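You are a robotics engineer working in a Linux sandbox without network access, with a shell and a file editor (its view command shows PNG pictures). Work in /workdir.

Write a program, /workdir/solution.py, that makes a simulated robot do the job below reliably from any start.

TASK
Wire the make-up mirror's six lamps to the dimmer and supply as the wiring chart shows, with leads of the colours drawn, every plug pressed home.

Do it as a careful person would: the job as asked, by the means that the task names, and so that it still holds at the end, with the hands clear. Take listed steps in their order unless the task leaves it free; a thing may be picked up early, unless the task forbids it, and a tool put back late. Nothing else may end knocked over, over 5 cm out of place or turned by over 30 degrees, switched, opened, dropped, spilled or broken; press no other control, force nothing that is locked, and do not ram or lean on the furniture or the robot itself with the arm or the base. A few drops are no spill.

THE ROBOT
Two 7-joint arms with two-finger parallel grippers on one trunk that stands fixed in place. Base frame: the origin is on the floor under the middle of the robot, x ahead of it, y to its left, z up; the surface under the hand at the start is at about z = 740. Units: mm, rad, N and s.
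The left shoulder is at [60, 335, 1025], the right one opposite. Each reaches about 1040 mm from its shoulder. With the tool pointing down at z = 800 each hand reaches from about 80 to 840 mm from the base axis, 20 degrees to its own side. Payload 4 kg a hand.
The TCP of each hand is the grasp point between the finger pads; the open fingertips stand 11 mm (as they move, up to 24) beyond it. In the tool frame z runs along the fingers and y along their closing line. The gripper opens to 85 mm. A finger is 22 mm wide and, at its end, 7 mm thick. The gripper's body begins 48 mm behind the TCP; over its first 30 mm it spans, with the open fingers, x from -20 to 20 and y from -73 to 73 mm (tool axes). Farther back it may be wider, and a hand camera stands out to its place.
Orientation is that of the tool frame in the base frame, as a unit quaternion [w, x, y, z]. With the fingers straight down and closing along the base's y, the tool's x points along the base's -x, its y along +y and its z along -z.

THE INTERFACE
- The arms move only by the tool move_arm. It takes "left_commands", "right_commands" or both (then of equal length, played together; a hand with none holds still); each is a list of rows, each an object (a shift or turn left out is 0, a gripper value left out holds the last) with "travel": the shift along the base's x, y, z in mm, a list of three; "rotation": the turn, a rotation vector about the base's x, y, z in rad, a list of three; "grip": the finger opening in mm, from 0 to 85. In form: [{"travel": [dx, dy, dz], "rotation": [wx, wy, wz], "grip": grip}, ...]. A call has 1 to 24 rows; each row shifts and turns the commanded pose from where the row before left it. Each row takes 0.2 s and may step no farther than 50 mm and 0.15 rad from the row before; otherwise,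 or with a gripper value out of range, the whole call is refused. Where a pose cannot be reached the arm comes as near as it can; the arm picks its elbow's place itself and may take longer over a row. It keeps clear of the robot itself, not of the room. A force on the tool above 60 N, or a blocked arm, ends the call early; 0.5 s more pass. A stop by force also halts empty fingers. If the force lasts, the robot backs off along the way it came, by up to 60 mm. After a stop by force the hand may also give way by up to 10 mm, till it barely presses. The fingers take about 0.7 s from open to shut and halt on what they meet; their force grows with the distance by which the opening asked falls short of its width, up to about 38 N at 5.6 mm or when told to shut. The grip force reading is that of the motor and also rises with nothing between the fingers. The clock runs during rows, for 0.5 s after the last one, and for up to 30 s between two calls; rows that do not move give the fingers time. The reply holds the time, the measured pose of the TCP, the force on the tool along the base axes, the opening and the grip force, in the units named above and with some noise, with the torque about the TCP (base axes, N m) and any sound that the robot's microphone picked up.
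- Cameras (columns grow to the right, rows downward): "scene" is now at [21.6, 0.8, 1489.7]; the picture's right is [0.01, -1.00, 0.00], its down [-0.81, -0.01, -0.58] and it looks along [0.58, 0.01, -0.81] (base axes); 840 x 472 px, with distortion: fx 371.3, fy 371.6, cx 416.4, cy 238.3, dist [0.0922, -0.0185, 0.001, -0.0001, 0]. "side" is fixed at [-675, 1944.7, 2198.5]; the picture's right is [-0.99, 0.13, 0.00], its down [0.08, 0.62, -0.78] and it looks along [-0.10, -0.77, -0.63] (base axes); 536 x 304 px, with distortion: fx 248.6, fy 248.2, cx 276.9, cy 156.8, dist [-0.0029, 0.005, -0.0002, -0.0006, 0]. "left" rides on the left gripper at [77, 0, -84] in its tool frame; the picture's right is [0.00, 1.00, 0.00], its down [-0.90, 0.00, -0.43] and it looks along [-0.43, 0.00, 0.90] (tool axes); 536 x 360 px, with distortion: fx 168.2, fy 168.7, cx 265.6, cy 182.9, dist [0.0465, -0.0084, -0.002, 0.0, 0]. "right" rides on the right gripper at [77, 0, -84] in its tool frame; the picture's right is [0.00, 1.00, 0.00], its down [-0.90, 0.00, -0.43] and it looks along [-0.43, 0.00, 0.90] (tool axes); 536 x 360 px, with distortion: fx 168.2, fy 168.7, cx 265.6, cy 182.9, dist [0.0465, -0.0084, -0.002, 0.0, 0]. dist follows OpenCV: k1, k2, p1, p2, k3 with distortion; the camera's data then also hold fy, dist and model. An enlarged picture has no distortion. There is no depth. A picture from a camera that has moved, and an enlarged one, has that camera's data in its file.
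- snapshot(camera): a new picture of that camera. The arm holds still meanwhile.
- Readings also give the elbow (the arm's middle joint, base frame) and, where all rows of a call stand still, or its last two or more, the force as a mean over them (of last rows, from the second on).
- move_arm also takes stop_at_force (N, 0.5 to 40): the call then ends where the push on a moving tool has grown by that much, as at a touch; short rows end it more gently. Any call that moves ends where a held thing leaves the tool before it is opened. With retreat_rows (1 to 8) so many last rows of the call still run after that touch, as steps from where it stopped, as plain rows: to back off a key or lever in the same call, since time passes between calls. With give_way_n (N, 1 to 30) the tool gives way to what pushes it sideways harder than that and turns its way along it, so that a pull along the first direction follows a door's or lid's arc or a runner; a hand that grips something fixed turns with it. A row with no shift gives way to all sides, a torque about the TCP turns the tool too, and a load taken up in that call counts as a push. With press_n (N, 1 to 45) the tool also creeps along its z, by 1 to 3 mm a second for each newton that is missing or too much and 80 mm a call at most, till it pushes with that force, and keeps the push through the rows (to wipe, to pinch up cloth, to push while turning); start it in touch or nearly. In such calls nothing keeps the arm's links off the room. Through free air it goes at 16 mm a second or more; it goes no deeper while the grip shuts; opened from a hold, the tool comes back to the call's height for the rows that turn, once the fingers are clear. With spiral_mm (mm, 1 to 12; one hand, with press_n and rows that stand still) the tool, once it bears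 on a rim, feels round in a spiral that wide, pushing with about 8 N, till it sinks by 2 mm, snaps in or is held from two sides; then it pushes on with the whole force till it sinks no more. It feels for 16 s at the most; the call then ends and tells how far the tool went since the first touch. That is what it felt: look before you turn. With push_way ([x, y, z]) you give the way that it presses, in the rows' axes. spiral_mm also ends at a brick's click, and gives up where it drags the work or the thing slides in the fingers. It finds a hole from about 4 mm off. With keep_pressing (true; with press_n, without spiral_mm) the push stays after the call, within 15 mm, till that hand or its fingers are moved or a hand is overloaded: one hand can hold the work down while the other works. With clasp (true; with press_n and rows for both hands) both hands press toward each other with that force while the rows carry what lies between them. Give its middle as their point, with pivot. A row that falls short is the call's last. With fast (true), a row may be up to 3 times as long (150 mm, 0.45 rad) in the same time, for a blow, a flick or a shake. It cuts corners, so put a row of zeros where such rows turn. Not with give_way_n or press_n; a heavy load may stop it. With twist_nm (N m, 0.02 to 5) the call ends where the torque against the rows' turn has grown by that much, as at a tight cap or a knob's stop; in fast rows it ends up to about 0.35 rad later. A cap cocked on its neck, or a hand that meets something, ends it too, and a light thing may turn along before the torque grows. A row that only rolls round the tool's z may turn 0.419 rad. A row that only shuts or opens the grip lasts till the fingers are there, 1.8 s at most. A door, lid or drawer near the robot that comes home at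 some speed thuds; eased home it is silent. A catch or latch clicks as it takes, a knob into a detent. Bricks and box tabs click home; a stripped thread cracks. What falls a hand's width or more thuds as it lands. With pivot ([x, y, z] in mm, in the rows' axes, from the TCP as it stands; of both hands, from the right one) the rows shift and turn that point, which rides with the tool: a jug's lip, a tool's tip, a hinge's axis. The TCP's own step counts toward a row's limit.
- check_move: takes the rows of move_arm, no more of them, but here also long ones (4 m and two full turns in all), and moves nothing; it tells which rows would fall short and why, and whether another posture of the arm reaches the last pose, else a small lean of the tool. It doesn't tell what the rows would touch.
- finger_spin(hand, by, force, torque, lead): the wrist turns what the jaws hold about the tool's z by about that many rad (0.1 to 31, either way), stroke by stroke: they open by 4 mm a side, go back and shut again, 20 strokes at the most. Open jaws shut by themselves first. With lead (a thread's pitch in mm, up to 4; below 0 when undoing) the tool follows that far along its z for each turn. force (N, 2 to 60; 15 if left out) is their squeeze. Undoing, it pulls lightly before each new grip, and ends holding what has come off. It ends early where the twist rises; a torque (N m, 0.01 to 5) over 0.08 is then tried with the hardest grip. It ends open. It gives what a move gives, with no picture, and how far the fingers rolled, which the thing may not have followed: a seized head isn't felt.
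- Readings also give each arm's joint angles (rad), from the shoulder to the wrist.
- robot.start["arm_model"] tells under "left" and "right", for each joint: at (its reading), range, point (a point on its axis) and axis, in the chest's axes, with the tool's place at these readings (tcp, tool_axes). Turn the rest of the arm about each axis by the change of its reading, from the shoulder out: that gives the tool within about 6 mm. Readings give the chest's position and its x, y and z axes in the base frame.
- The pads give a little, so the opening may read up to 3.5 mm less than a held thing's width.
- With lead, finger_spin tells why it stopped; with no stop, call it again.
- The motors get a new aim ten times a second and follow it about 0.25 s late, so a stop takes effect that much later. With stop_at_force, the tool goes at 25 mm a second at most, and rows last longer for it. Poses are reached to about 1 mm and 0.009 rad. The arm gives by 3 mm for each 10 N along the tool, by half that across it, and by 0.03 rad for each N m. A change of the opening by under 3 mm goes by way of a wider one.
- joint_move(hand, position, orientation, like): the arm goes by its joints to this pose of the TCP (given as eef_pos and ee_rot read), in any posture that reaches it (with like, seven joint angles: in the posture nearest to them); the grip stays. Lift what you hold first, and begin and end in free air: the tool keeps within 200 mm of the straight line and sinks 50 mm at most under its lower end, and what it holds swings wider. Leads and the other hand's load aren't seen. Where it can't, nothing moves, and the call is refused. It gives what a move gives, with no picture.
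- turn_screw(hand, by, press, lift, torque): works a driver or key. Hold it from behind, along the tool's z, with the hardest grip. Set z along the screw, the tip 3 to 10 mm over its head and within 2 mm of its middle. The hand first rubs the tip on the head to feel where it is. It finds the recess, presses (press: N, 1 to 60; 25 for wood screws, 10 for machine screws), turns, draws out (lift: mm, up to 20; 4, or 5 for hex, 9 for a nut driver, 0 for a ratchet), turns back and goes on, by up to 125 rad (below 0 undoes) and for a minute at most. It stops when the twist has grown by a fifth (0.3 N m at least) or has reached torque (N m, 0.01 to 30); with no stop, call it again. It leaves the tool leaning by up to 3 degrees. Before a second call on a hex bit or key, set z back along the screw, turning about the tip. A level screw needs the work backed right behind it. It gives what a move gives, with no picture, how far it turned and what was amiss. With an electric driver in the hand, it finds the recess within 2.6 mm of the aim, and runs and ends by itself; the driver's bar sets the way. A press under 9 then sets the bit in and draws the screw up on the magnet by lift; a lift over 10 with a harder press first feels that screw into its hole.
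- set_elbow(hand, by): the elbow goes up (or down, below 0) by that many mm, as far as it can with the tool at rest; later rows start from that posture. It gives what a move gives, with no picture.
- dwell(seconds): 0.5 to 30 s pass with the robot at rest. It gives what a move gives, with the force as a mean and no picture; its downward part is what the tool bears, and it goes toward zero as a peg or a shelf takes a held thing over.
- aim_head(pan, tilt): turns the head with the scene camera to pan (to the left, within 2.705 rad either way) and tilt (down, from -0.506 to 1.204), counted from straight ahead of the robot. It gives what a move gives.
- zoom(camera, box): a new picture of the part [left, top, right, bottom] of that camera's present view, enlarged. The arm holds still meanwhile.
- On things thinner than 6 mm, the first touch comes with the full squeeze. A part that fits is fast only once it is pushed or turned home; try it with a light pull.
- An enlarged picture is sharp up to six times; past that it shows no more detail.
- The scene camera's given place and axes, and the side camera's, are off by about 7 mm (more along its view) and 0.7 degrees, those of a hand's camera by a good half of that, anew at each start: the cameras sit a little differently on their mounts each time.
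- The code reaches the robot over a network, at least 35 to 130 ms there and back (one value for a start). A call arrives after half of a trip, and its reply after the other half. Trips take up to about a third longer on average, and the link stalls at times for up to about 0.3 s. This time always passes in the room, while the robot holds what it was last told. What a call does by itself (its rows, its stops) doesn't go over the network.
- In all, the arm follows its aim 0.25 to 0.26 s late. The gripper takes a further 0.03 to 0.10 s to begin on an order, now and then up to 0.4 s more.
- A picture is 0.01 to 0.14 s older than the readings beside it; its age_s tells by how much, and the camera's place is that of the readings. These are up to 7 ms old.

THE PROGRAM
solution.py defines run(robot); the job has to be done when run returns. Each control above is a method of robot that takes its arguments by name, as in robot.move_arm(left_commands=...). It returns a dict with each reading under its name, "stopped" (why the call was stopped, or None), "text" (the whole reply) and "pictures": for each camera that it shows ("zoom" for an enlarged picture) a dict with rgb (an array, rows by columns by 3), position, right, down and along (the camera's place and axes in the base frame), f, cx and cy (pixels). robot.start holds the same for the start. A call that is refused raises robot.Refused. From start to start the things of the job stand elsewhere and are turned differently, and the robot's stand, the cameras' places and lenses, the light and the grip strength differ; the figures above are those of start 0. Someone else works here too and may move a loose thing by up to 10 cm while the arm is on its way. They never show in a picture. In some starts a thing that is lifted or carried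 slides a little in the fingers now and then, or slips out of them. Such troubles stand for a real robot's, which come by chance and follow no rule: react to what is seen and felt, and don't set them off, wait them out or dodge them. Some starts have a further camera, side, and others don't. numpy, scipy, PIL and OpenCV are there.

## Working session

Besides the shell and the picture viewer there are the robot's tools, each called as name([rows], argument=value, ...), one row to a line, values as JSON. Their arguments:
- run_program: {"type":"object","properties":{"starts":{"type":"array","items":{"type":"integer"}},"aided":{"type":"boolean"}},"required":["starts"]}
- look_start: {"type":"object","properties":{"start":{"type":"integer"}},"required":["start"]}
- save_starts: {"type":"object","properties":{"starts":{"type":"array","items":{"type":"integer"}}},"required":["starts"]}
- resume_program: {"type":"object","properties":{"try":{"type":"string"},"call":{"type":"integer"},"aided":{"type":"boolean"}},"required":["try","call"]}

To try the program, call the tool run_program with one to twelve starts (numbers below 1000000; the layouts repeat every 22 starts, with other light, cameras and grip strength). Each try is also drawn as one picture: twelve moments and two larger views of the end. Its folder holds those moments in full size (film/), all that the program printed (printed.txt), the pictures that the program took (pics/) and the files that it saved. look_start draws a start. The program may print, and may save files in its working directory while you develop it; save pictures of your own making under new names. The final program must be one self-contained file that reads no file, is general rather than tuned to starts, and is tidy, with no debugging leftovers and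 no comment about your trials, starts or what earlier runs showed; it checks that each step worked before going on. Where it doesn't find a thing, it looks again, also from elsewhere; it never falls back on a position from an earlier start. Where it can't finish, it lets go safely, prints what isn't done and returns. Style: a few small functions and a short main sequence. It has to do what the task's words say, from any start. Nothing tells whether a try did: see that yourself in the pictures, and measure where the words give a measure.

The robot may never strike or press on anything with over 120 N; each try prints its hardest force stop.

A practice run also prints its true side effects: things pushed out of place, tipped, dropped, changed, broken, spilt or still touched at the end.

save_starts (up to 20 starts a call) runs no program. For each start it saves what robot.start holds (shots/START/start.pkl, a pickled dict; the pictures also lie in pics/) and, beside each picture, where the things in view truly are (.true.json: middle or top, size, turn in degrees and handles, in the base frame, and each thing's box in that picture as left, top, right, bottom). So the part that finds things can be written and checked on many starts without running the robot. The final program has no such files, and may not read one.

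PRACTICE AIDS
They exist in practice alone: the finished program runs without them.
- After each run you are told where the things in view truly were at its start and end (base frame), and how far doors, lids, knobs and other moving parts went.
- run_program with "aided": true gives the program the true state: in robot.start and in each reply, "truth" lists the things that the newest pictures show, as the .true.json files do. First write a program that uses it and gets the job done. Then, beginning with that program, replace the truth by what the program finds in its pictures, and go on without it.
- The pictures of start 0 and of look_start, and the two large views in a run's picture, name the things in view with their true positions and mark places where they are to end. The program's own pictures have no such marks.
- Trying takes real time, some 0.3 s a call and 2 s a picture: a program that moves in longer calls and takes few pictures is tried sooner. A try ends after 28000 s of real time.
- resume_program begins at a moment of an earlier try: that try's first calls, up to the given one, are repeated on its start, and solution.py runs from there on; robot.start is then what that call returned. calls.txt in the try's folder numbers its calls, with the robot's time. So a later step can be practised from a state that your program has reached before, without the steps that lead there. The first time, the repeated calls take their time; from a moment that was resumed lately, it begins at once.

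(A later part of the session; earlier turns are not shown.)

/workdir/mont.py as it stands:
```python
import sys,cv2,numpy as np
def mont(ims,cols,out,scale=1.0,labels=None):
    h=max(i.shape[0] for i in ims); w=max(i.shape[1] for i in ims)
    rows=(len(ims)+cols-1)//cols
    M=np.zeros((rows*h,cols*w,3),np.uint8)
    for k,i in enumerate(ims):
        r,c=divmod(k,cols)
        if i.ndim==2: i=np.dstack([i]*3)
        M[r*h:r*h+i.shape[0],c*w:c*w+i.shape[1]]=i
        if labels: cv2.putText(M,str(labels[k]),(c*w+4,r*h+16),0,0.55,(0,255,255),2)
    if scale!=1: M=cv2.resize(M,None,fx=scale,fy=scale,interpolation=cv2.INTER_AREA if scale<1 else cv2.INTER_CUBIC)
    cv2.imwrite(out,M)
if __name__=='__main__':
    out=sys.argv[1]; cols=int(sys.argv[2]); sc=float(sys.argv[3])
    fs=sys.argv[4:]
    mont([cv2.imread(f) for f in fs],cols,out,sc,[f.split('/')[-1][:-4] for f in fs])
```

run_program(starts=[0], aided=true)

```text
start 0: the program ran to its end; ended at 4 s after 11 calls; force stops 0; side effects: none; picture: runs/003_start0/film.png
truly, at the start (base frame, mm): red link lead middle [781.0, 303.0, 743.0]; red barrel plug middle [744.0, 236.0, 745.0], turned -17.0 degrees; red barrel plug middle [787.0, 227.0, 745.0], turned 176.0 degrees; blue link lead middle [613.0, 367.0, 742.0]; blue barrel plug middle [578.0, 278.0, 745.0], turned -8.0 degrees; blue barrel plug middle [622.0, 272.0, 745.0], turned 171.0 degrees; white link lead middle [412.0, 252.0, 743.0]; white barrel plug middle [361.0, 203.0, 745.0], turned -33.0 degrees; white barrel plug middle [399.0, 182.0, 745.0], turned 157.0 degrees; white link lead middle [421.0, -347.0, 743.0]; white barrel plug middle [395.0, -280.0, 745.0], turned 7.0 degrees; white barrel plug middle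 [439.0, -278.0, 745.0], turned 178.0 degrees; white link lead middle [564.0, -404.0, 743.0]; white barrel plug middle [518.0, -350.0, 745.0], turned 27.0 degrees; white barrel plug middle [558.0, -333.0, 745.0], turned -162.0 degrees; white link lead middle [657.0, -440.0, 743.0]
truly, at the end (base frame, mm): red link lead middle [781.0, 303.0, 743.0]; red barrel plug middle [744.0, 236.0, 745.0], turned -17.0 degrees; red barrel plug middle [787.0, 227.0, 745.0], turned 176.0 degrees; blue link lead middle [613.0, 367.0, 742.0]; blue barrel plug middle [578.0, 278.0, 745.0], turned -8.0 degrees; blue barrel plug middle [622.0, 272.0, 745.0], turned 171.0 degrees; white link lead middle [412.0, 252.0, 743.0]; white barrel plug middle [361.0, 203.0, 745.0], turned -33.0 degrees; white barrel plug middle [399.0, 182.0, 745.0], turned 157.0 degrees; white link lead middle [421.0, -347.0, 743.0]; white barrel plug middle [395.0, -280.0, 745.0], turned 7.0 degrees; white barrel plug middle [439.0, -278.0, 745.0], turned 178.0 degrees; white link lead middle [564.0, -404.0, 743.0]; white barrel plug middle [518.0, -350.0, 745.0], turned 27.0 degrees; white barrel plug middle [558.0, -333.0, 745.0], turned -162.0 degrees; white link lead middle [657.0, -440.0, 743.0]
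247.0, 745.0], [805.0, 336.0, 742.0], [771.0, 342.0, 742.0]], 'top_z': 745.0}, {'name': 'red barrel plug', 'centre': [744.0, 236.0, 745.0], 'size': [11.0, 11.0, 42.0], 'yaw': -17.0, 'tilt': 90, 'foot_top_z': [740.0, 751.0]}, {'name': 'red barrel plug', 'centre': [787.0, 227.0, 745.0], 'size': [11.0, 11.0, 42.0], 'yaw': 176.0, 'tilt': 90, 'foot_top_z': [740.0, 751.0]}, {'name': 'blue link lead', 'centre': [613.0, 367.0, 742.0], 'corners': [[581.0, 298.0, 745.0], [625.0, 292.0, 745.0], [637.0, 422.0, 742.0], [606.0, 426.0, 742.0]], 'top_z': 745.0}, {'name': 'blue barrel plug', 'centre': [578.0, 278.0, 745.0], 'size': [11.0, 11.0, 42.0], 'yaw': -8.0, 'tilt': 90, 'foot_top_z': [740.0, 751.0]}, {'name': 'blue barrel plug', 'centre': [622.0, 272.0, 745.0], 'size': [11.0, 11.0, 42.0], 'yaw': 171.0, 'tilt': 90, 'foot_top_z': [740.0, 751.0]}, {'name': 'white link lead', 'centre': [412.0, 252.0, 743.0], 'corners': [[370.0, 220.0, 745.0], [409.0, 200.0, 745.0], [442.0, 274.0, 742.0], [414.0, 288.0, 742.0]], 'top_z': 745.0}, {'name': 'white barrel plug', 'centre': [361.0, 203.0, 745.0], 'size': [11.0, 11.0, 42.0], 'yaw': -33.0, 'tilt': 90, 'foot_top_z': [740.0, 751.0]}, {'name': 'white barrel plug', 'centre': [399.0, 182.0, 745.0], 'size': [11.0, 11.0, 42.0], 'yaw': 157.0, 'tilt': 90, 'foot_top_z': [740.0, 751.0]}, {'name': 'white link lead', 'centre': [421.0, -347.0, 743.0], 'corners': [[396.0, -300.0, 745.0], [407.0, -380.0, 742.0], [438.0, -379.0, 742.0], [440.0, -298.0, 745.0]], 'top_z': 745.0}, {'name': 'white barrel plug', 'centre': [395.0, -280.0, 745.0], 'size': [11.0, 11.0, 42.0], 'yaw': 7.0, 'tilt': 90, 'foot_top_z': [740.0, 751.0]}, {'name': 'white barrel plug', 'centre': [439.0, -278.0, 745.0], 'size': [11.0, 11.0, 42.0], 'yaw': 178.0, 'tilt': 90, 'foot_top_z': [740.0, 751.0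]}, {'name': 'white link lead', 'centre': [564.0, -404.0, 743.0], 'corners': [[525.0, -368.0, 745.0], [562.0, -440.0, 742.0], [591.0, -428.0, 742.0], [566.0, -351.0, 745.0]], 'top_z': 745.0}, {'name': 'white barrel plug', 'centre': [518.0, -350.0, 745.0], 'size': [11.0, 11.0, 42.0], 'yaw': 27.0, 'tilt': 90, 'foot_top_z': [740.0, 751.0]}, {'name': 'white barrel plug', 'centre': [558.0, -333.0, 745.0], 'size': [11.0, 11.0, 42.0], 'yaw': -162.0, 'tilt': 90, 'foot_top_z': [740.0, 751.0]}, {'name': 'white link lead', 'centre': [657.0, -440.0, 743.0], 'corners': [[629.0, -395.0, 745.0], [645.0, -474.0, 742.0], [676.0, -471.0, 742.0], [673.0, -390.0, 745.0]], 'top_z': 745.0}], 'pictures': {}}
```

```bash
cd /workdir/runs/003_start0; ls -R .; cut -c1-600 printed.txt; cat calls.txt
```

```text
.:
calls.txt
film
film.png
pics
printed.txt
solution.py

./film:
00_0s.png
01_0s.png
02_0s.png
03_0s.png
04_0s.png
05_0s.png
06_4s.png
07_4s.png
08_4s.png
09_4s.png
10_4s.png
11_4s.png

./pics:
000_left.json
000_left.png
000_right.json
000_right.png
000_scene.json
000_scene.png
000_side.json
000_side.png
001_zoom.json
001_zoom.png
002_zoom.json
002_zoom.png
003_zoom.json
003_zoom.png
004_zoom.json
004_zoom.png
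006_right.json
006_right.png
007_left.json
007_left.png
008_zoom.json
008_zoom.png
009_zoom.json
009_zoom.png
010_zoom.json
010_zoom.png
dict_keys(['stopped', 'text', 'time', 'left_eef_pos', 'left_ee_rot', 'left_contact_force', 'left_wrist_torque', 'left_grip_width', 'left_grip_force', 'left_joint angles', 'left_elbow', 'right_eef_pos', 'right_ee_rot', 'right_contact_force', 'right_wrist_torque', 'right_grip_width', 'right_grip_force', 'right_joint angles', 'right_elbow', 'chest position', 'chest axes', 'head pan, tilt', 'truth', 'pictures', 'arm_model'])
[{'name': 'red link lead', 'centre': [781.0, 303.0, 743.0], 'corners': [[748.0, 256.0, 745.0], [792.0, 247.0, 745.0], [805.0, 336.0, 742.0], [771.0, 342.0, 742.0]], 'top_z': 745.0}, {'name': 'red barrel plug', 'centre': [744.0, 236.0, 745.0], 'size': [11.0, 11.0, 42.0], 'yaw': -17.0, 'tilt': 90, 'foot_top_z': [740.0, 751.0]}, {'name': 'red barrel plug', 'centre': [787.0, 227.0, 745.0], 'size': [11.0, 11.0, 42.0], 'yaw': 176.0, 'tilt': 90, 'foot_top_z': [740.0, 751.0]}, {'name': 'blue link lead', 'centre': [613.0, 367.0, 742.0], 'corners': [[581.0, 298.0, 745.0], [625.0, 292.0, 745.0], [637.0, 
['Refused', 'start']
{'position': array([2.1600e+01, 8.0000e-01, 1.4897e+03]), 'right': array([ 0.0107, -0.9999,  0.    ]), 'down': array([-0.8115, -0.0087, -0.5843]), 'along': array([ 0.5843,  0.0063, -0.8115]), 'f': 1319.5, 'cx': 241.7, 'cy': 661.2, 'age_s': 0.046, 'rgb': (475, 840, 3)}
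3.55 times; it has an f, cx and cy of its own
dict_keys(['stopped', 'text', '3.55 times; it has an f, cx and cy of its own', 'truth', 'pictures'])
{'position': array([2.1600e+01, 8.0000e-01, 1.4897e+03]), 'right': array([ 0.0107, -0.9999,  0.    ]), 'down': array([-0.8115, -0.0087, -0.5843]), 'along': array([ 0.5842,  0.0062, -0.8116]), 'f': 1536.4, 'cx': 589.7, 'cy': 281.6, 'age_s': 0.028, 'rgb': (475, 840, 3)}
{'position': array([2.1600e+01, 8.0000e-01, 1.4897e+03]), 'right': array([ 0.0107, -0.9999,  0.    ]), 'down': array([-0.8115, -0.0087, -0.5843]), 'along': array([ 0.5842,  0.0062, -0.8116]), 'f': 3544.8, 'cx': -882.0, 'cy': -249.2, 'age_s': 0.04, 'rgb': (475, 840, 3)}
time: 2.9
left_eef_pos: [547.9, 131.6, 868.2]
left_ee_rot: [-0.001, -0.001, 1.0, 0.0]
left_contact_force: [0.2, 0.8, -0.6]
left_wrist_torque: [-0.03, -0.01, 0.01]
left_grip_width: 84.7
left_grip_force: 0.1
left_joint angles: [0.086, 0.749, -0.522, 1.461, 0.405, 1.04, 2.442]
left_elbow: [347.5, 313.2, 1335.4]
right_eef_pos: [421.5, -286.4, 838.0]
right_ee_rot: [0.0, 0.0, 1.0, 0.0]
right_contact_force: [-0.2, -0.7, -0.4]
right_wrist_torque: [0.0, 0.01, -0.02]
right_grip_width: 85.3
right_grip_force: 0.0
right_joint angles: [-0.653, 0.831, -1.215, 2.051, 0.967, 1.0, 2.065]
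right_elbow: [298.8, -523.3, 1310.2]
left joints allow a turn about the tool's z of: [1.047, -6.283]
right joints allow a turn about the tool's z of: [6.283, -1.222]
chest position: [-0.0, 0.2, 1024.8]
chest axes: [[1.0, 0.0, 0.0], [0.0, 1.0, 0.0], [0.0, 0.0, 1.0]]
head pan, tilt: [0.01, 0.946]
dict_keys(['stopped', 'text', 'time', 'left_eef_pos', 'left_ee_rot', 'left_contact_force', 'left_wrist_torque', 'left_grip_width', 'left_grip_force', 'left_joint angles', 'left_elbow', 'right_eef_pos', 'right_ee_rot', 'right_contact_force', 'right_wrist_torque', 'right_grip_width', 'right_grip_force', 'right_joint angles', 'right_elbow', "left joints allow a turn about the tool's z of", "right joints allow a turn about the tool's z of", 'chest position', 'chest axes', 'head pan, tilt', 'truth', 'pictures']) dict_keys([])
{'position': array([ 345.8, -285.8,  922.8]), 'right': array([-9.0e-04,  1.0e+00,  1.2e-03]), 'down': array([9.022e-01, 3.000e-04, 4.313e-01]), 'along': array([ 0.4313,  0.0015, -0.9022]), 'f': 381.7, 'cx': 262.6, 'cy': 228.4, 'age_s': 0.033, 'rgb': (357, 536, 3)}
{'position': array([472.1, 132.8, 953.1]), 'right': array([-2.3e-03,  1.0e+00,  3.0e-04]), 'down': array([0.9025, 0.0019, 0.4307]), 'along': array([ 0.4307,  0.0013, -0.9025]), 'f': 174.1, 'cx': 265.5, 'cy': 180.2, 'age_s': 0.044, 'rgb': (357, 536, 3)}
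[{'name': 'red link lead', 'centre': [781.0, 303.0, 743.0], 'corners': [[748.0, 256.0, 745.0], [792.0, 247.0, 745.0], [805.0, 336.0, 742.0], [771.0, 342.0, 742.0]], 'top_z': 745.0}, {'name': 'red barrel plug', 'centre': [744.0, 236.0, 745.0], 'size': [11.0, 11.0, 42.0], 'yaw': -17.0, 'tilt': 90, 'foot_top_z': [740.0, 751.0]}, {'name': 'red barrel plug', 'centre': [787.0, 227.0, 745.0], 'size': [11.0, 11.0, 42.0], 'yaw': 176.0, 'tilt': 90, 'foot_top_z': [740.0, 751.0]}, {'name': 'blue link lead', 'centre': [613.0, 367.0, 742.0], 'corners': [[581.0, 298.0, 745.0], [625.0, 292.0, 745.0], [637.0, 
{'stopped': None, 'text': 'every row is in reach', 'every row is in reach': '', 'truth': [{'name': 'red link lead', 'centre': [781.0, 303.0, 743.0], 'corners': [[748.0, 256.0, 745.0], [792.0, 247.0, 745.0], [805.0, 336.0, 742.0], [771.0, 342.0, 742.0]], 'top_z': 745.0}, {'name': 'red barrel plug', 'centre': [744.0, 236.0, 745.0], 'size': [11.0, 11.0, 42.0], 'yaw': -17.0, 'tilt': 90, 'foot_top_z': [740.0, 751.0]}, {'name': 'red barrel plug', 'centre': [787.0, 227.0, 745.0], 'size': [11.0, 11.0, 42.0], 'yaw': 176.0, 'tilt': 90, 'foot_top_z': [740.0, 751.0]}, {'name': 'blue link lead', 'centre': 
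1 0.1 s zoom
2 0.2 s zoom
3 0.4 s zoom
4 0.5 s zoom
5 2.9 s move_arm
6 3.1 s snapshot
7 3.2 s snapshot
8 3.4 s zoom
9 3.6 s zoom
10 3.8 s zoom
11 3.9 s check_move
```

```bash
cd /workdir; P=runs/003_start0/pics; python3 mont.py v/a.png 2 1 $P/00[1-4]_zoom.png;  python3 mont.py v/b.png 2 1.5 $P/006_right.png $P/007_left.png $P/008_zoom.png $P/009_zoom.png
```

```text
(no output)
```

View /workdir/v/a.png

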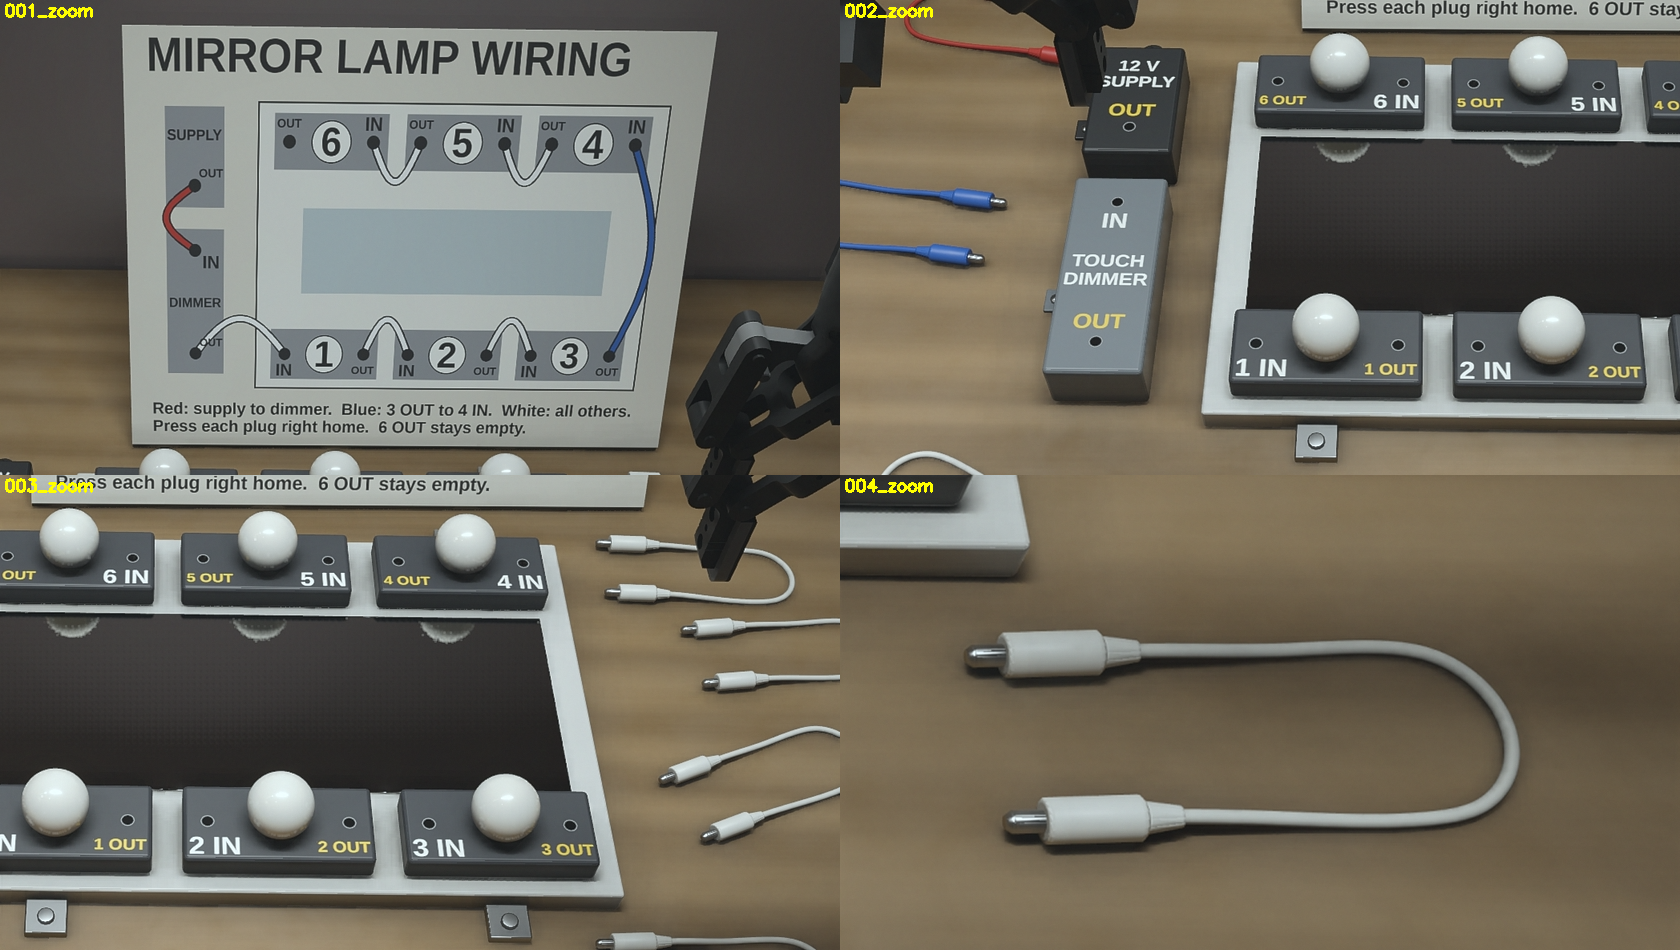

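View /workdir/v/b.png

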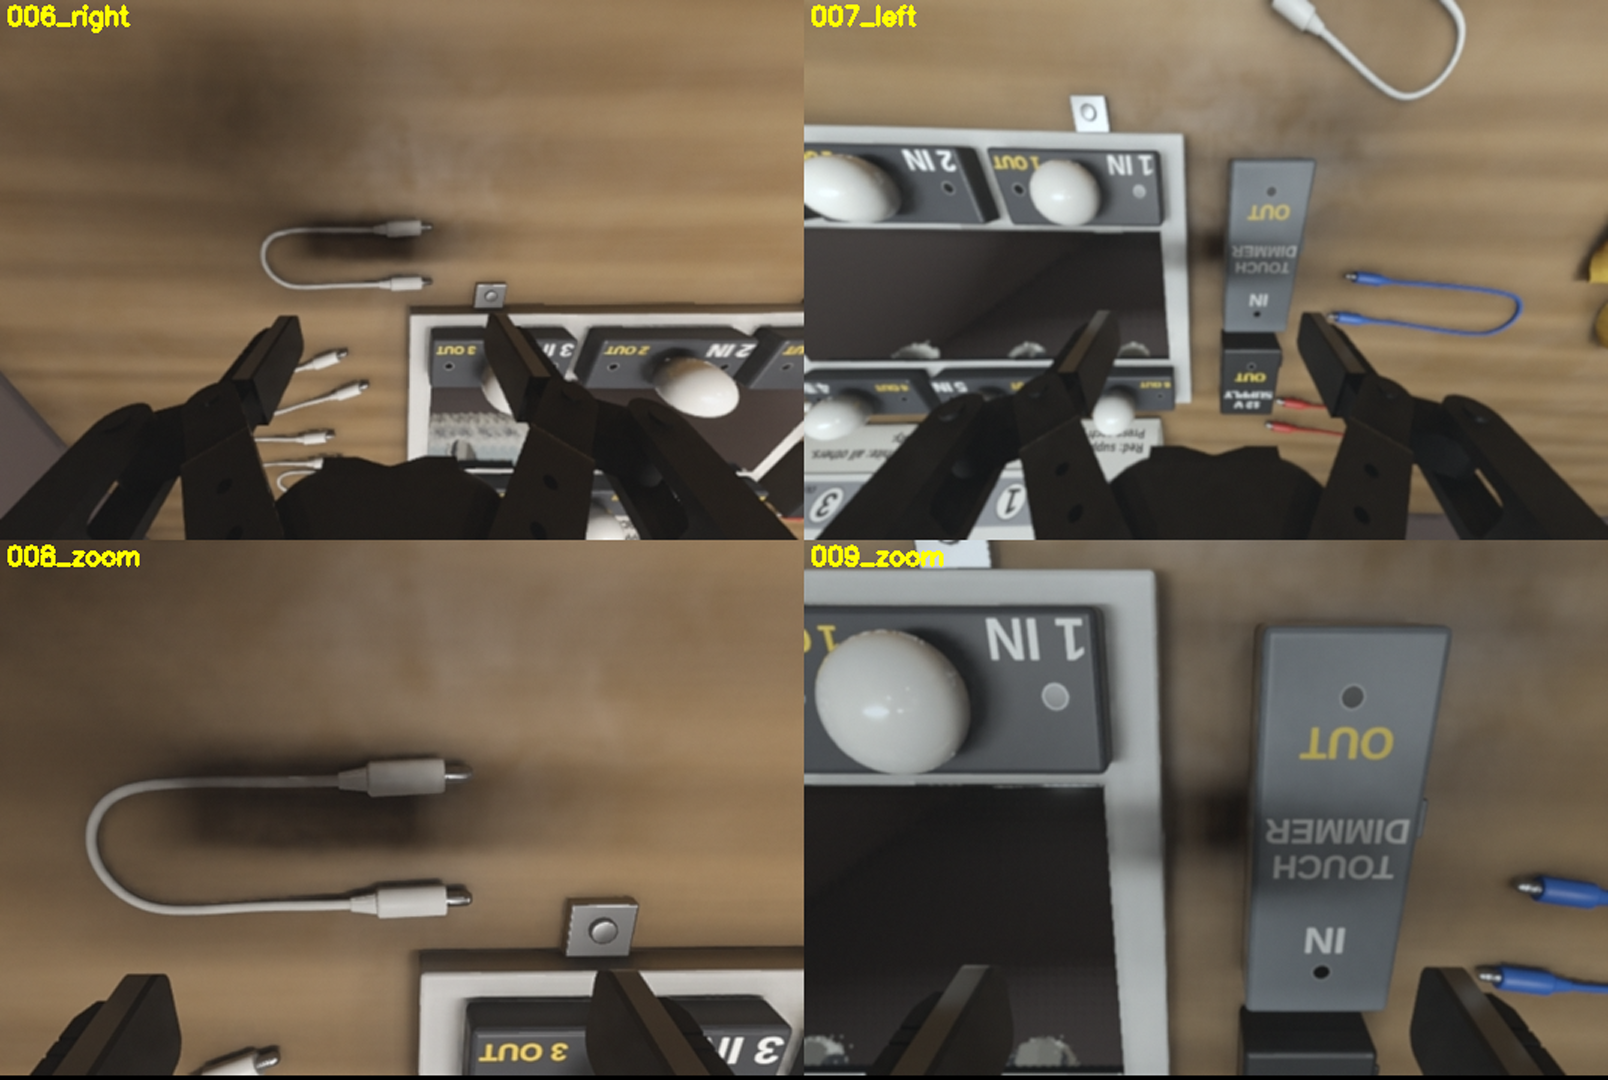

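```bash
cd /workdir; mkdir -p dev; cat > dev/lib0.py <<'E'
import numpy as np, cv2, pickle, time
from scipy.spatial.transform import Rotation as Rot
Z=np.array([0,0,1.])
def unit(v): v=np.asarray(v,float); return v/np.linalg.norm(v)
def q2R(q): return Rot.from_quat([q[1],q[2],q[3],q[0]]).as_matrix()
def camR(p): 
    M=np.array([p['right'],p['down'],p['along']],float); u,s,v=np.linalg.svd(M); return u@v
def proj(p,X):
    X=np.atleast_2d(X); c=(X-np.array(p['position']))@camR(p).T
    x,y=c[:,0]/c[:,2],c[:,1]/c[:,2]
    if 'dist' in p:
        k1,k2,p1,p2,k3=p['dist']; r2=x*x+y*y; g=1+k1*r2+k2*r2**2+k3*r2**3
        x,y=x*g+2*p1*x*y+p2*(r2+2*x*x), y*g+p1*(r2+2*y*y)+2*p2*x*y
    return np.c_[p['f']*x+p['cx'],p.get('fy',p['f'])*y+p['cy']]
def ray(p,uv):
    uv=np.atleast_2d(np.array(uv,float))
    K=np.array([[p['f'],0,p['cx']],[0,p.get('fy',p['f']),p['cy']],[0,0,1]])
    n=cv2.undistortPoints(uv[:,None],K,np.array(p.get('dist',np.zeros(5)),float))[:,0]
    d=np.c_[n,np.ones(len(n))]@camR(p)
    return d/np.linalg.norm(d,axis=1)[:,None]
def onz(p,uv,z):
    d=ray(p,uv); o=np.array(p['position']); return o+d*((z-o[2])/d[:,2])[:,None]
def tri(obs):
    A=np.zeros((3,3)); b=np.zeros(3)
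    for p,uv in obs:
        d=ray(p,uv)[0]; M=np.eye(3)-np.outer(d,d); A+=M; b+=M@np.array(p['position'])
    return np.linalg.solve(A,b)
class Bot:
    def __init__(s,robot):
        s.r=robot; s.st=dict(robot.start); s.cams=dict(robot.start['pictures'])
        if 'left_eef_pos' not in s.st: s.upd(robot.dwell(seconds=0.5))
    def upd(s,r):
        s.st.update(r); return r
    def pose(s,h): return np.array(s.st[h+'_eef_pos']),q2R(s.st[h+'_ee_rot'])
    def rows(s,h,rows,**kw):
        for i in range(0,len(rows),24):
            r=s.upd(s.r.move_arm(**{h+'_commands':rows[i:i+24]},**kw))
            if r['stopped']: print('STOP',r['stopped']); break
        return r
    def go(s,h,p=None,R=None,grip=None,step=40,rstep=0.13,still=0,**kw):
        p0,R0=s.pose(h); p=p0 if p is None else np.array(p,float); R=R0 if R is None else R
        w=Rot.from_matrix(R@R0.T).as_rotvec()
        n=max(1,int(np.ceil(max(np.linalg.norm(p-p0)/step,np.linalg.norm(w)/rstep))))
        row={'travel':((p-p0)/n).tolist(),'rotation':(w/n).tolist()}
        if grip is not None: row['grip']=float(grip)
        r=s.rows(h,[row]*n+[{'travel':[0,0,0]}]*still,**kw)
        p1,R1=s.pose(h)
        print(h,'go',np.round(p,1),'err',np.round(p1-p,1),np.round(Rot.from_matrix(R1@R.T).as_rotvec(),3),'F',r[h+'_contact_force'],'q',r[h+'_joint angles'],'t',r['time'])
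        return r
    def grip(s,h,g):
        r=s.rows(h,[{'grip':float(g)}]); print('grip',r[h+'_grip_width'],r[h+'_grip_force'],r[h+'_contact_force']); return r
    def snap(s,c):
        r=s.r.snapshot(camera=c); s.truth=r.get('truth'); s.cams[c]=r['pictures'][c]; return s.cams[c]
    def zoom(s,c,box):
        r=s.r.zoom(camera=c,box=[int(round(b)) for b in box]); s.truth=r.get('truth'); return r['pictures']['zoom']
    def zoom_at(s,c,X,half):
        if c not in s.cams: s.snap(c)
        p=dict(s.cams[c])
        if c in('left','right'):
            t,R=s.pose(c); p['position']=t+R@[77,0,-84]; p['right']=R@[0,1,0]; p['down']=R@[-.9025,0,-.4307]; p['along']=R@[-.4307,0,.9025]
        u,v=proj(p,X)[0]; H,W=p['rgb'].shape[:2]
        a=half*p['f']/((np.array(X)-p['position'])@p['along']); b=a*W/H
        return s.zoom(c,[max(0,u-b),max(0,v-a),min(W,u+b),min(H,v+a)])
def graspR(d,up,th):
    """plug axis d, side 'up' the hand comes from, tilt th"""
    d=unit(d); up=unit(up-(up@d)*d)
    z=np.sin(th)*d-np.cos(th)*up; x=np.cos(th)*d+np.sin(th)*up
    return np.c_[x,np.cross(z,x),z]
def show(tr,names=('plug','lead'),near=None):
    for t in tr or []:
        if near is not None and np.linalg.norm(np.array(t['centre'])-near)>200: continue
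        print('   ',t['name'],t['centre'],t.get('yaw'),t.get('tilt'),t.get('corners',''))
E
cat > dev/u.py <<'E'
import sys,json,glob; sys.path[:0]=['/workdir','/workdir/dev']
from lib0 import *
from mont import mont
np.set_printoptions(precision=2,suppress=True,linewidth=160)
def load(f):
    f=f[:-4] if f.endswith('.png') else f
    p=json.load(open(f+'.json')); p={k:(np.array(v) if isinstance(v,list) else v) for k,v in p.items()}; p['rgb']=cv2.imread(f+'.png')[:,:,::-1].copy(); return p
E
cat > dev/t1.py <<'E'
from u import *
P='/workdir/runs/003_start0/pics/'
a=load(P+'002_zoom'); b=load(P+'003_zoom'); l=load(P+'009_zoom'); l0=load(P+'007_left'); s=load(P+'000_scene'); c=load(P+'001_zoom')
L=lambda x,y:((x-804)/1.5,(y-540)/1.5)
L0=lambda x,y:((x-804)/1.5,(y)/1.5)
print('1IN',tri([(a,(1256-840,343)),(l,L(1055,696))]))
print('dOUT',tri([(a,(1096-840,341)),(l,L(1352,697))]))
print('dIN',tri([(a,(1117-840,202)),(l,L(1321,972))]))
print('sOUT',tri([(a,(1129-840,127)),(l0,L0(1252,366))]))
print('bulb',tri([(a,(1326-840,326)),(l,L(893,702))]))
z=773
print(onz(a,[(1256-840,343),(1398-840,345),(1478-840,346),(1620-840,348),(1278-840,81),(1403-840,83),(1473-840,84),(1599-840,86)],z))
print(onz(b,[(349,822-475),(429,824-475),(570,825-475),(398,561-475),(523,563-475)],z))
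print('table',onz(s,[(767,418),(640,175),(0,113),(380,130),(30,415)],740))
print('chart',onz(c,[(132,445),(660,449)],740))
d=load(P+'004_zoom')
print(onz(d,[(1003-840,823-475),(1043-840,820-475),(1148-840,817-475),(1185-840,817-475),(1095-840,796-475),(1095-840,841-475),(1025-840,811-475),(1025-840,835-475),(1512-840,750-475)],745.5))
for k in range(22):
    st=pickle.load(open(f'/workdir/shots/{k}/start.pkl','rb'))
    T={}
    for f in glob.glob(f'/workdir/shots/{k}/pics/*.true.json'):
        for t in json.load(open(f))['things']: T[tuple(t['centre'])]=t
    print(k,'side' in st['pictures'],st['pictures']['scene']['f'],st['pictures']['left']['f'],st['chest position'],' '.join('%s(%d,%d,%d)'%(t['name'][0],*t['centre']) for t in T.values() if 'lead' in t['name']), set(t['name'] for t in T.values() if 'lead' not in t['name'] and 'plug' not in t['name']))
E
cd dev; python3 t1.py
```

```text
1IN [490.98  97.17 784.13]
dOUT [496.54 187.07 768.65]
dIN [607.24 191.05 755.9 ]
sOUT [619.35 177.28 809.62]
bulb [490.23  59.27 802.59]
[[ 494.23  102.89  773.  ]
 [ 493.74   23.53  773.  ]
 [ 493.55  -21.12  773.  ]
 [ 493.07 -100.27  773.  ]
 [ 693.31  104.21  773.  ]
 [ 692.44   24.88  773.  ]
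 [ 692.05  -19.48  773.  ]
 [ 691.19  -99.2   773.  ]]
[[ 493.73 -100.03  773.  ]
 [ 492.87 -144.52  773.  ]
 [ 493.05 -222.98  773.  ]
 [ 691.66 -143.17  773.  ]
 [ 690.79 -222.05  773.  ]]
table [[ 181.43 -611.55  740.  ]
 [ 782.05 -603.41  740.  ]
 [1006.83 1247.06  740.  ]
 [ 975.86  124.88  740.  ]
 [ 174.24  678.24  740.  ]]
chart [[ 771.9    95.94  740.  ]
 [ 771.95 -322.38  740.  ]]
[[ 390.16 -236.38  745.5 ]
 [ 391.02 -245.74  745.5 ]
 [ 392.04 -270.11  745.5 ]
 [ 392.13 -278.66  745.5 ]
 [ 397.28 -258.82  745.5 ]
 [ 385.83 -256.8   745.5 ]
 [ 393.26 -241.96  745.5 ]
 [ 387.17 -240.96  745.5 ]
 [ 410.22 -358.41  745.5 ]]
0 True 371.3 168.2 [-0.0, 0.2, 1024.8] r(781,303,743) b(613,367,742) w(412,252,743) w(421,-347,743) w(564,-404,743) w(657,-440,743) set()
1 True 315.0 168.2 [0.1, -0.1, 1024.7] r(823,344,743) b(633,431,742) w(472,391,743) w(412,-265,743) w(551,-338,743) w(621,-392,743) set()
2 True 309.1 168.2 [-0.2, 0.1, 1024.8] r(784,400,743) b(664,444,742) w(494,413,743) w(387,-297,743) w(544,-372,743) w(665,-384,743) set()
3 True 368.5 168.2 [-0.0, 0.0, 1024.8] r(826,347,743) b(575,488,742) w(410,427,743) w(396,-217,743) w(505,-294,743) w(633,-291,743) set()
4 True 315.7 168.2 [0.1, -0.0, 1024.8] r(787,277,743) b(634,338,742) w(428,233,743) w(475,-397,743) w(547,-438,743) w(695,-469,743) set()
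5 True 319.4 168.2 [0.0, -0.1, 1024.7] r(717,410,743) b(642,444,742) w(450,356,743) w(448,-369,743) w(576,-350,743) w(711,-351,743) set()
6 True 312.0 168.2 [-0.0, -0.0, 1024.8] r(761,384,743) b(594,417,742) w(373,309,743) w(427,-369,743) w(577,-392,743) w(626,-342,745) set()
7 True 272.9 168.2 [0.0, -0.0, 1024.8] r(721,441,743) b(655,455,742) w(490,467,743) w(460,-295,743) w(535,-343,743) w(651,-341,743) set()
8 True 382.8 168.2 [0.1, -0.1, 1024.8] r(745,498,743) b(652,490,742) w(449,399,743) w(437,-193,743) w(573,-282,743) w(671,-242,743) set()
9 True 312.0 168.2 [0.1, -0.1, 1024.8] r(801,280,743) b(668,316,742) w(432,253,743) w(458,-422,743) w(598,-435,743) w(661,-476,743) set()
10 True 298.5 168.2 [0.1, -0.1, 1024.9] r(691,516,743) b(562,544,742) w(517,472,743) w(351,-209,743) w(478,-233,743) w(585,-238,743) set()
11 True 343.9 168.2 [0.0, 0.1, 1025.0] r(793,363,743) b(568,472,742) w(500,442,743) w(334,-211,743) w(543,-318,743) w(636,-325,743) set()
12 True 371.0 168.2 [0.1, -0.0, 1024.8] r(762,440,743) b(668,447,742) w(547,422,743) w(440,-169,743) w(637,-302,743) w(711,-290,743) set()
13 True 380.2 168.2 [0.0, 0.1, 1024.6] r(663,414,743) b(595,420,742) w(362,280,743) w(482,-400,744) w(516,-342,743) w(662,-376,743) set()
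14 True 350.9 168.2 [0.2, -0.0, 1024.8] r(784,308,743) b(585,341,742) w(411,290,743) w(418,-397,743) w(476,-426,743) w(634,-391,743) set()
15 True 285.5 168.2 [-0.1, -0.0, 1024.6] r(737,485,743) b(645,485,742) w(383,374,743) w(374,-237,743) w(572,-244,743) w(677,-291,743) set()
16 True 361.8 168.2 [0.0, 0.1, 1025.0] r(672,439,745) b(622,484,743) w(496,428,743) w(448,-306,743) w(561,-329,743) w(640,-291,743) set()
17 True 329.5 168.2 [-0.1, -0.0, 1024.8] r(771,384,743) b(669,394,742) w(526,324,743) w(485,-350,743) w(587,-390,743) w(705,-338,743) set()
18 True 308.3 168.2 [0.0, 0.2, 1024.9] r(774,376,743) b(664,351,742) w(522,348,743) w(475,-400,743) w(639,-431,745) w(691,-432,745) set()
19 True 284.7 168.2 [-0.0, -0.2, 1025.0] r(738,535,743) b(607,518,742) w(521,519,743) w(439,-119,743) w(572,-249,743) w(696,-268,743) set()
20 True 379.2 168.2 [-0.0, -0.1, 1024.9] r(730,374,743) b(582,413,742) w(354,326,743) w(375,-212,743) w(496,-346,743) w(572,-372,743) set()
21 True 332.5 168.2 [0.0, -0.0, 1024.8] r(781,434,743) b(635,482,742) w(405,321,743) w(442,-288,743) w(581,-330,743) w(643,-298,743) set()
```

```bash
cd /workdir; cat > dev/e1.py <<'E'
def run(robot):
    B=Bot(robot); h='right'; th=np.radians(45)
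    c=np.array([395,-280,745.5]); d=unit([-0.08,1,0])
    R=graspR(d,Z,th)
    # lowest finger corner: tool (x=-11,z=24)
    corner=R@[-11,0,24]
    p=c-corner; p[2]=741.5-corner[2]
    B.go(h,p+[0,0,60],R,grip=30)
    B.snap(h); B.zoom_at(h,c,50)
    B.go(h,p+[0,0,10],R); B.go(h,p,R)
    B.zoom_at(h,c,30); B.zoom_at('scene',c,60)
    B.grip(h,0)
    B.zoom_at(h,c,30); B.zoom_at('scene',c,60)
    B.go(h,p+[0,0,60],R,step=15)
    B.zoom_at('scene',c+[0,0,30],110); show(B.truth,near=c)
    B.go(h,p+[0,0,220],R,step=20)
    B.zoom_at('scene',c+[0,0,160],140); show(B.truth,near=c+[0,0,200])
    B.zoom_at(h,c+[0,0,220],30)
    R2=graspR(-Z,np.array([-1,0,0.]),th)
    B.go(h,[420,-100,980],R2,step=20)
    B.snap('scene'); show(B.truth,near=np.array([420,-100,980]))
    B.snap('left'); B.snap('right')
    B.zoom_at('left',[440,-100,920],130)
    B.zoom_at('scene',[440,-100,920],130)
    B.zoom_at('side',[440,-100,920],230)
E
cat dev/lib0.py dev/e1.py > solution.py
```

```text
(no output)
```

run_program(starts=[0], aided=true)

```text
start 0: the program ran to its end; ended at 20 s after 22 calls; force stops 0; side effects: none; picture: runs/004_start0/film.png
truly, at the start (base frame, mm): red link lead middle [781.0, 303.0, 743.0]; red barrel plug middle [744.0, 236.0, 745.0], turned -17.0 degrees; red barrel plug middle [787.0, 227.0, 745.0], turned 176.0 degrees; blue link lead middle [613.0, 367.0, 742.0]; blue barrel plug middle [578.0, 278.0, 745.0], turned -8.0 degrees; blue barrel plug middle [622.0, 272.0, 745.0], turned 171.0 degrees; white link lead middle [412.0, 252.0, 743.0]; white barrel plug middle [361.0, 203.0, 745.0], turned -33.0 degrees; white barrel plug middle [399.0, 182.0, 745.0], turned 157.0 degrees; white link lead middle [421.0, -347.0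, 743.0]; white barrel plug middle [395.0, -280.0, 745.0], turned 7.0 degrees; white barrel plug middle [439.0, -278.0, 745.0], turned 178.0 degrees; white link lead middle [564.0, -404.0, 743.0]; white barrel plug middle [518.0, -350.0, 745.0], turned 27.0 degrees; white barrel plug middle [558.0, -333.0, 745.0], turned -162.0 degrees; white link lead middle [657.0, -440.0, 743.0]
truly, at the end (base frame, mm): red link lead middle [781.0, 303.0, 743.0]; red barrel plug middle [744.0, 236.0, 745.0], turned -17.0 degrees; red barrel plug middle [787.0, 227.0, 745.0], turned 176.0 degrees; blue link lead middle [613.0, 367.0, 742.0]; blue barrel plug middle [578.0, 278.0, 745.0], turned -8.0 degrees; blue barrel plug middle [622.0, 272.0, 745.0], turned 171.0 degrees; white link lead middle [412.0, 252.0, 743.0]; white barrel plug middle [361.0, 203.0, 745.0], turned -33.0 degrees; white barrel plug middle [399.0, 182.0, 745.0], turned 157.0 degrees; white link lead middle [421.0, -347.0, 743.0]; white barrel plug middle [395.0, -280.0, 745.0], turned 7.0 degrees; white barrel plug middle [439.0, -278.0, 745.0], turned 178.0 degrees; white link lead middle [564.0, -404.0, 743.0]; white barrel plug middle [518.0, -350.0, 745.0], turned 27.0 degrees; white barrel plug middle [558.0, -333.0, 745.0], turned -162.0 degrees; white link lead middle [657.0, -440.0, 743.0]
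STOP stopped in row 10 (right hand): the arm was blocked (upper arm on something outside); the commanded pose is now the measured one
right go [ 395.7 -289.2  826.2] err [27.5 11.9 91. ] [-0.267 -0.271  0.613] F [0.8, -0.3, 0.0] q [-0.881, 0.808, -1.196, 1.794, 0.321, 1.119, 1.953] t 3.5
STOP stopped in row 3 (right hand): the arm was blocked (upper arm on something outside); the commanded pose is now the measured one
right go [ 395.7 -289.2  776.2] err [ 21.2  16.3 111.3] [-0.238 -0.22   0.49 ] F [-0.6, -0.2, -0.2] q [-0.873, 0.81, -1.086, 1.868, 0.25, 0.986, 1.943] t 6.5
STOP stopped in row 3 (right hand): the arm was blocked (upper arm on something outside); the commanded pose is now the measured one
right go [ 395.7 -289.2  766.2] err [17.  17.1 95. ] [-0.207 -0.178  0.387] F [-0.2, 0.5, 1.3] q [-0.867, 0.829, -0.993, 1.922, 0.188, 0.878, 1.953] t 8.7
grip 0.2 26.5 [-0.4, 0.3, 0.7]
STOP stopped in row 2 (right hand): the arm was blocked (upper arm on something outside); the commanded pose is now the measured one
right go [ 395.7 -289.2  826.2] err [15.  14.5 29.5] [-0.186 -0.159  0.348] F [-0.1, -0.9, 0.1] q [-0.862, 0.819, -0.932, 1.932, 0.115, 0.855, 2.007] t 12.4
    white link lead [421.0, -347.0, 743.0] None None [[396.0, -300.0, 745.0], [407.0, -380.0, 742.0], [438.0, -379.0, 742.0], [440.0, -298.0, 745.0]]
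    white barrel plug [395.0, -280.0, 745.0] 7.0 90 
    white barrel plug [439.0, -278.0, 745.0] 178.0 90 
    white barrel plug [518.0, -350.0, 745.0] 27.0 90 
    white barrel plug [558.0, -333.0, 745.0] -162.0 90 
right go [ 395.7 -289.2  986.2] err [ 0.3 -1.3  0.4] [-0.004 -0.002 -0.002] F [-1.1, -0.1, 0.6] q [-1.189, 0.654, -1.096, 1.883, -0.209, 1.121, 1.894] t 14.7
right go [ 420. -100.  980.] err [-0.6  1.4 -0.3] [-0.004  0.006 -0.002] F [0.4, 0.7, 0.1] q [0.33, 0.257, -0.812, 2.253, 1.372, 0.881, 1.005] t 18.8
```

```bash
cd /workdir; D=$(ls -d runs/* | tail -1); cat $D/printed.txt; ls $D/pics/*.png; python3 mont.py v/a.png 3 0.75 $(ls $D/pics/*.png | tail -n +5)
```

```text
STOP stopped in row 10 (right hand): the arm was blocked (upper arm on something outside); the commanded pose is now the measured one
right go [ 395.7 -289.2  826.2] err [27.5 11.9 91. ] [-0.267 -0.271  0.613] F [0.8, -0.3, 0.0] q [-0.881, 0.808, -1.196, 1.794, 0.321, 1.119, 1.953] t 3.5
STOP stopped in row 3 (right hand): the arm was blocked (upper arm on something outside); the commanded pose is now the measured one
right go [ 395.7 -289.2  776.2] err [ 21.2  16.3 111.3] [-0.238 -0.22   0.49 ] F [-0.6, -0.2, -0.2] q [-0.873, 0.81, -1.086, 1.868, 0.25, 0.986, 1.943] t 6.5
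STOP stopped in row 3 (right hand): the arm was blocked (upper arm on something outside); the commanded pose is now the measured one
right go [ 395.7 -289.2  766.2] err [17.  17.1 95. ] [-0.207 -0.178  0.387] F [-0.2, 0.5, 1.3] q [-0.867, 0.829, -0.993, 1.922, 0.188, 0.878, 1.953] t 8.7
grip 0.2 26.5 [-0.4, 0.3, 0.7]
STOP stopped in row 2 (right hand): the arm was blocked (upper arm on something outside); the commanded pose is now the measured one
right go [ 395.7 -289.2  826.2] err [15.  14.5 29.5] [-0.186 -0.159  0.348] F [-0.1, -0.9, 0.1] q [-0.862, 0.819, -0.932, 1.932, 0.115, 0.855, 2.007] t 12.4
    white link lead [421.0, -347.0, 743.0] None None [[396.0, -300.0, 745.0], [407.0, -380.0, 742.0], [438.0, -379.0, 742.0], [440.0, -298.0, 745.0]]
    white barrel plug [395.0, -280.0, 745.0] 7.0 90 
    white barrel plug [439.0, -278.0, 745.0] 178.0 90 
    white barrel plug [518.0, -350.0, 745.0] 27.0 90 
    white barrel plug [558.0, -333.0, 745.0] -162.0 90 
right go [ 395.7 -289.2  986.2] err [ 0.3 -1.3  0.4] [-0.004 -0.002 -0.002] F [-1.1, -0.1, 0.6] q [-1.189, 0.654, -1.096, 1.883, -0.209, 1.121, 1.894] t 14.7
right go [ 420. -100.  980.] err [-0.6  1.4 -0.3] [-0.004  0.006 -0.002] F [0.4, 0.7, 0.1] q [0.33, 0.257, -0.812, 2.253, 1.372, 0.881, 1.005] t 18.8
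runs/004_start0/pics/000_left.png
runs/004_start0/pics/000_right.png
runs/004_start0/pics/000_scene.png
runs/004_start0/pics/000_side.png
runs/004_start0/pics/002_right.png
runs/004_start0/pics/003_zoom.png
runs/004_start0/pics/007_zoom.png
runs/004_start0/pics/008_zoom.png
runs/004_start0/pics/010_zoom.png
runs/004_start0/pics/011_zoom.png
runs/004_start0/pics/014_zoom.png
runs/004_start0/pics/016_zoom.png
runs/004_start0/pics/017_zoom.png
runs/004_start0/pics/020_scene.png
runs/004_start0/pics/021_left.png
runs/004_start0/pics/022_right.png
runs/004_start0/pics/023_zoom.png
runs/004_start0/pics/024_zoom.png
runs/004_start0/pics/025_zoom.png
```

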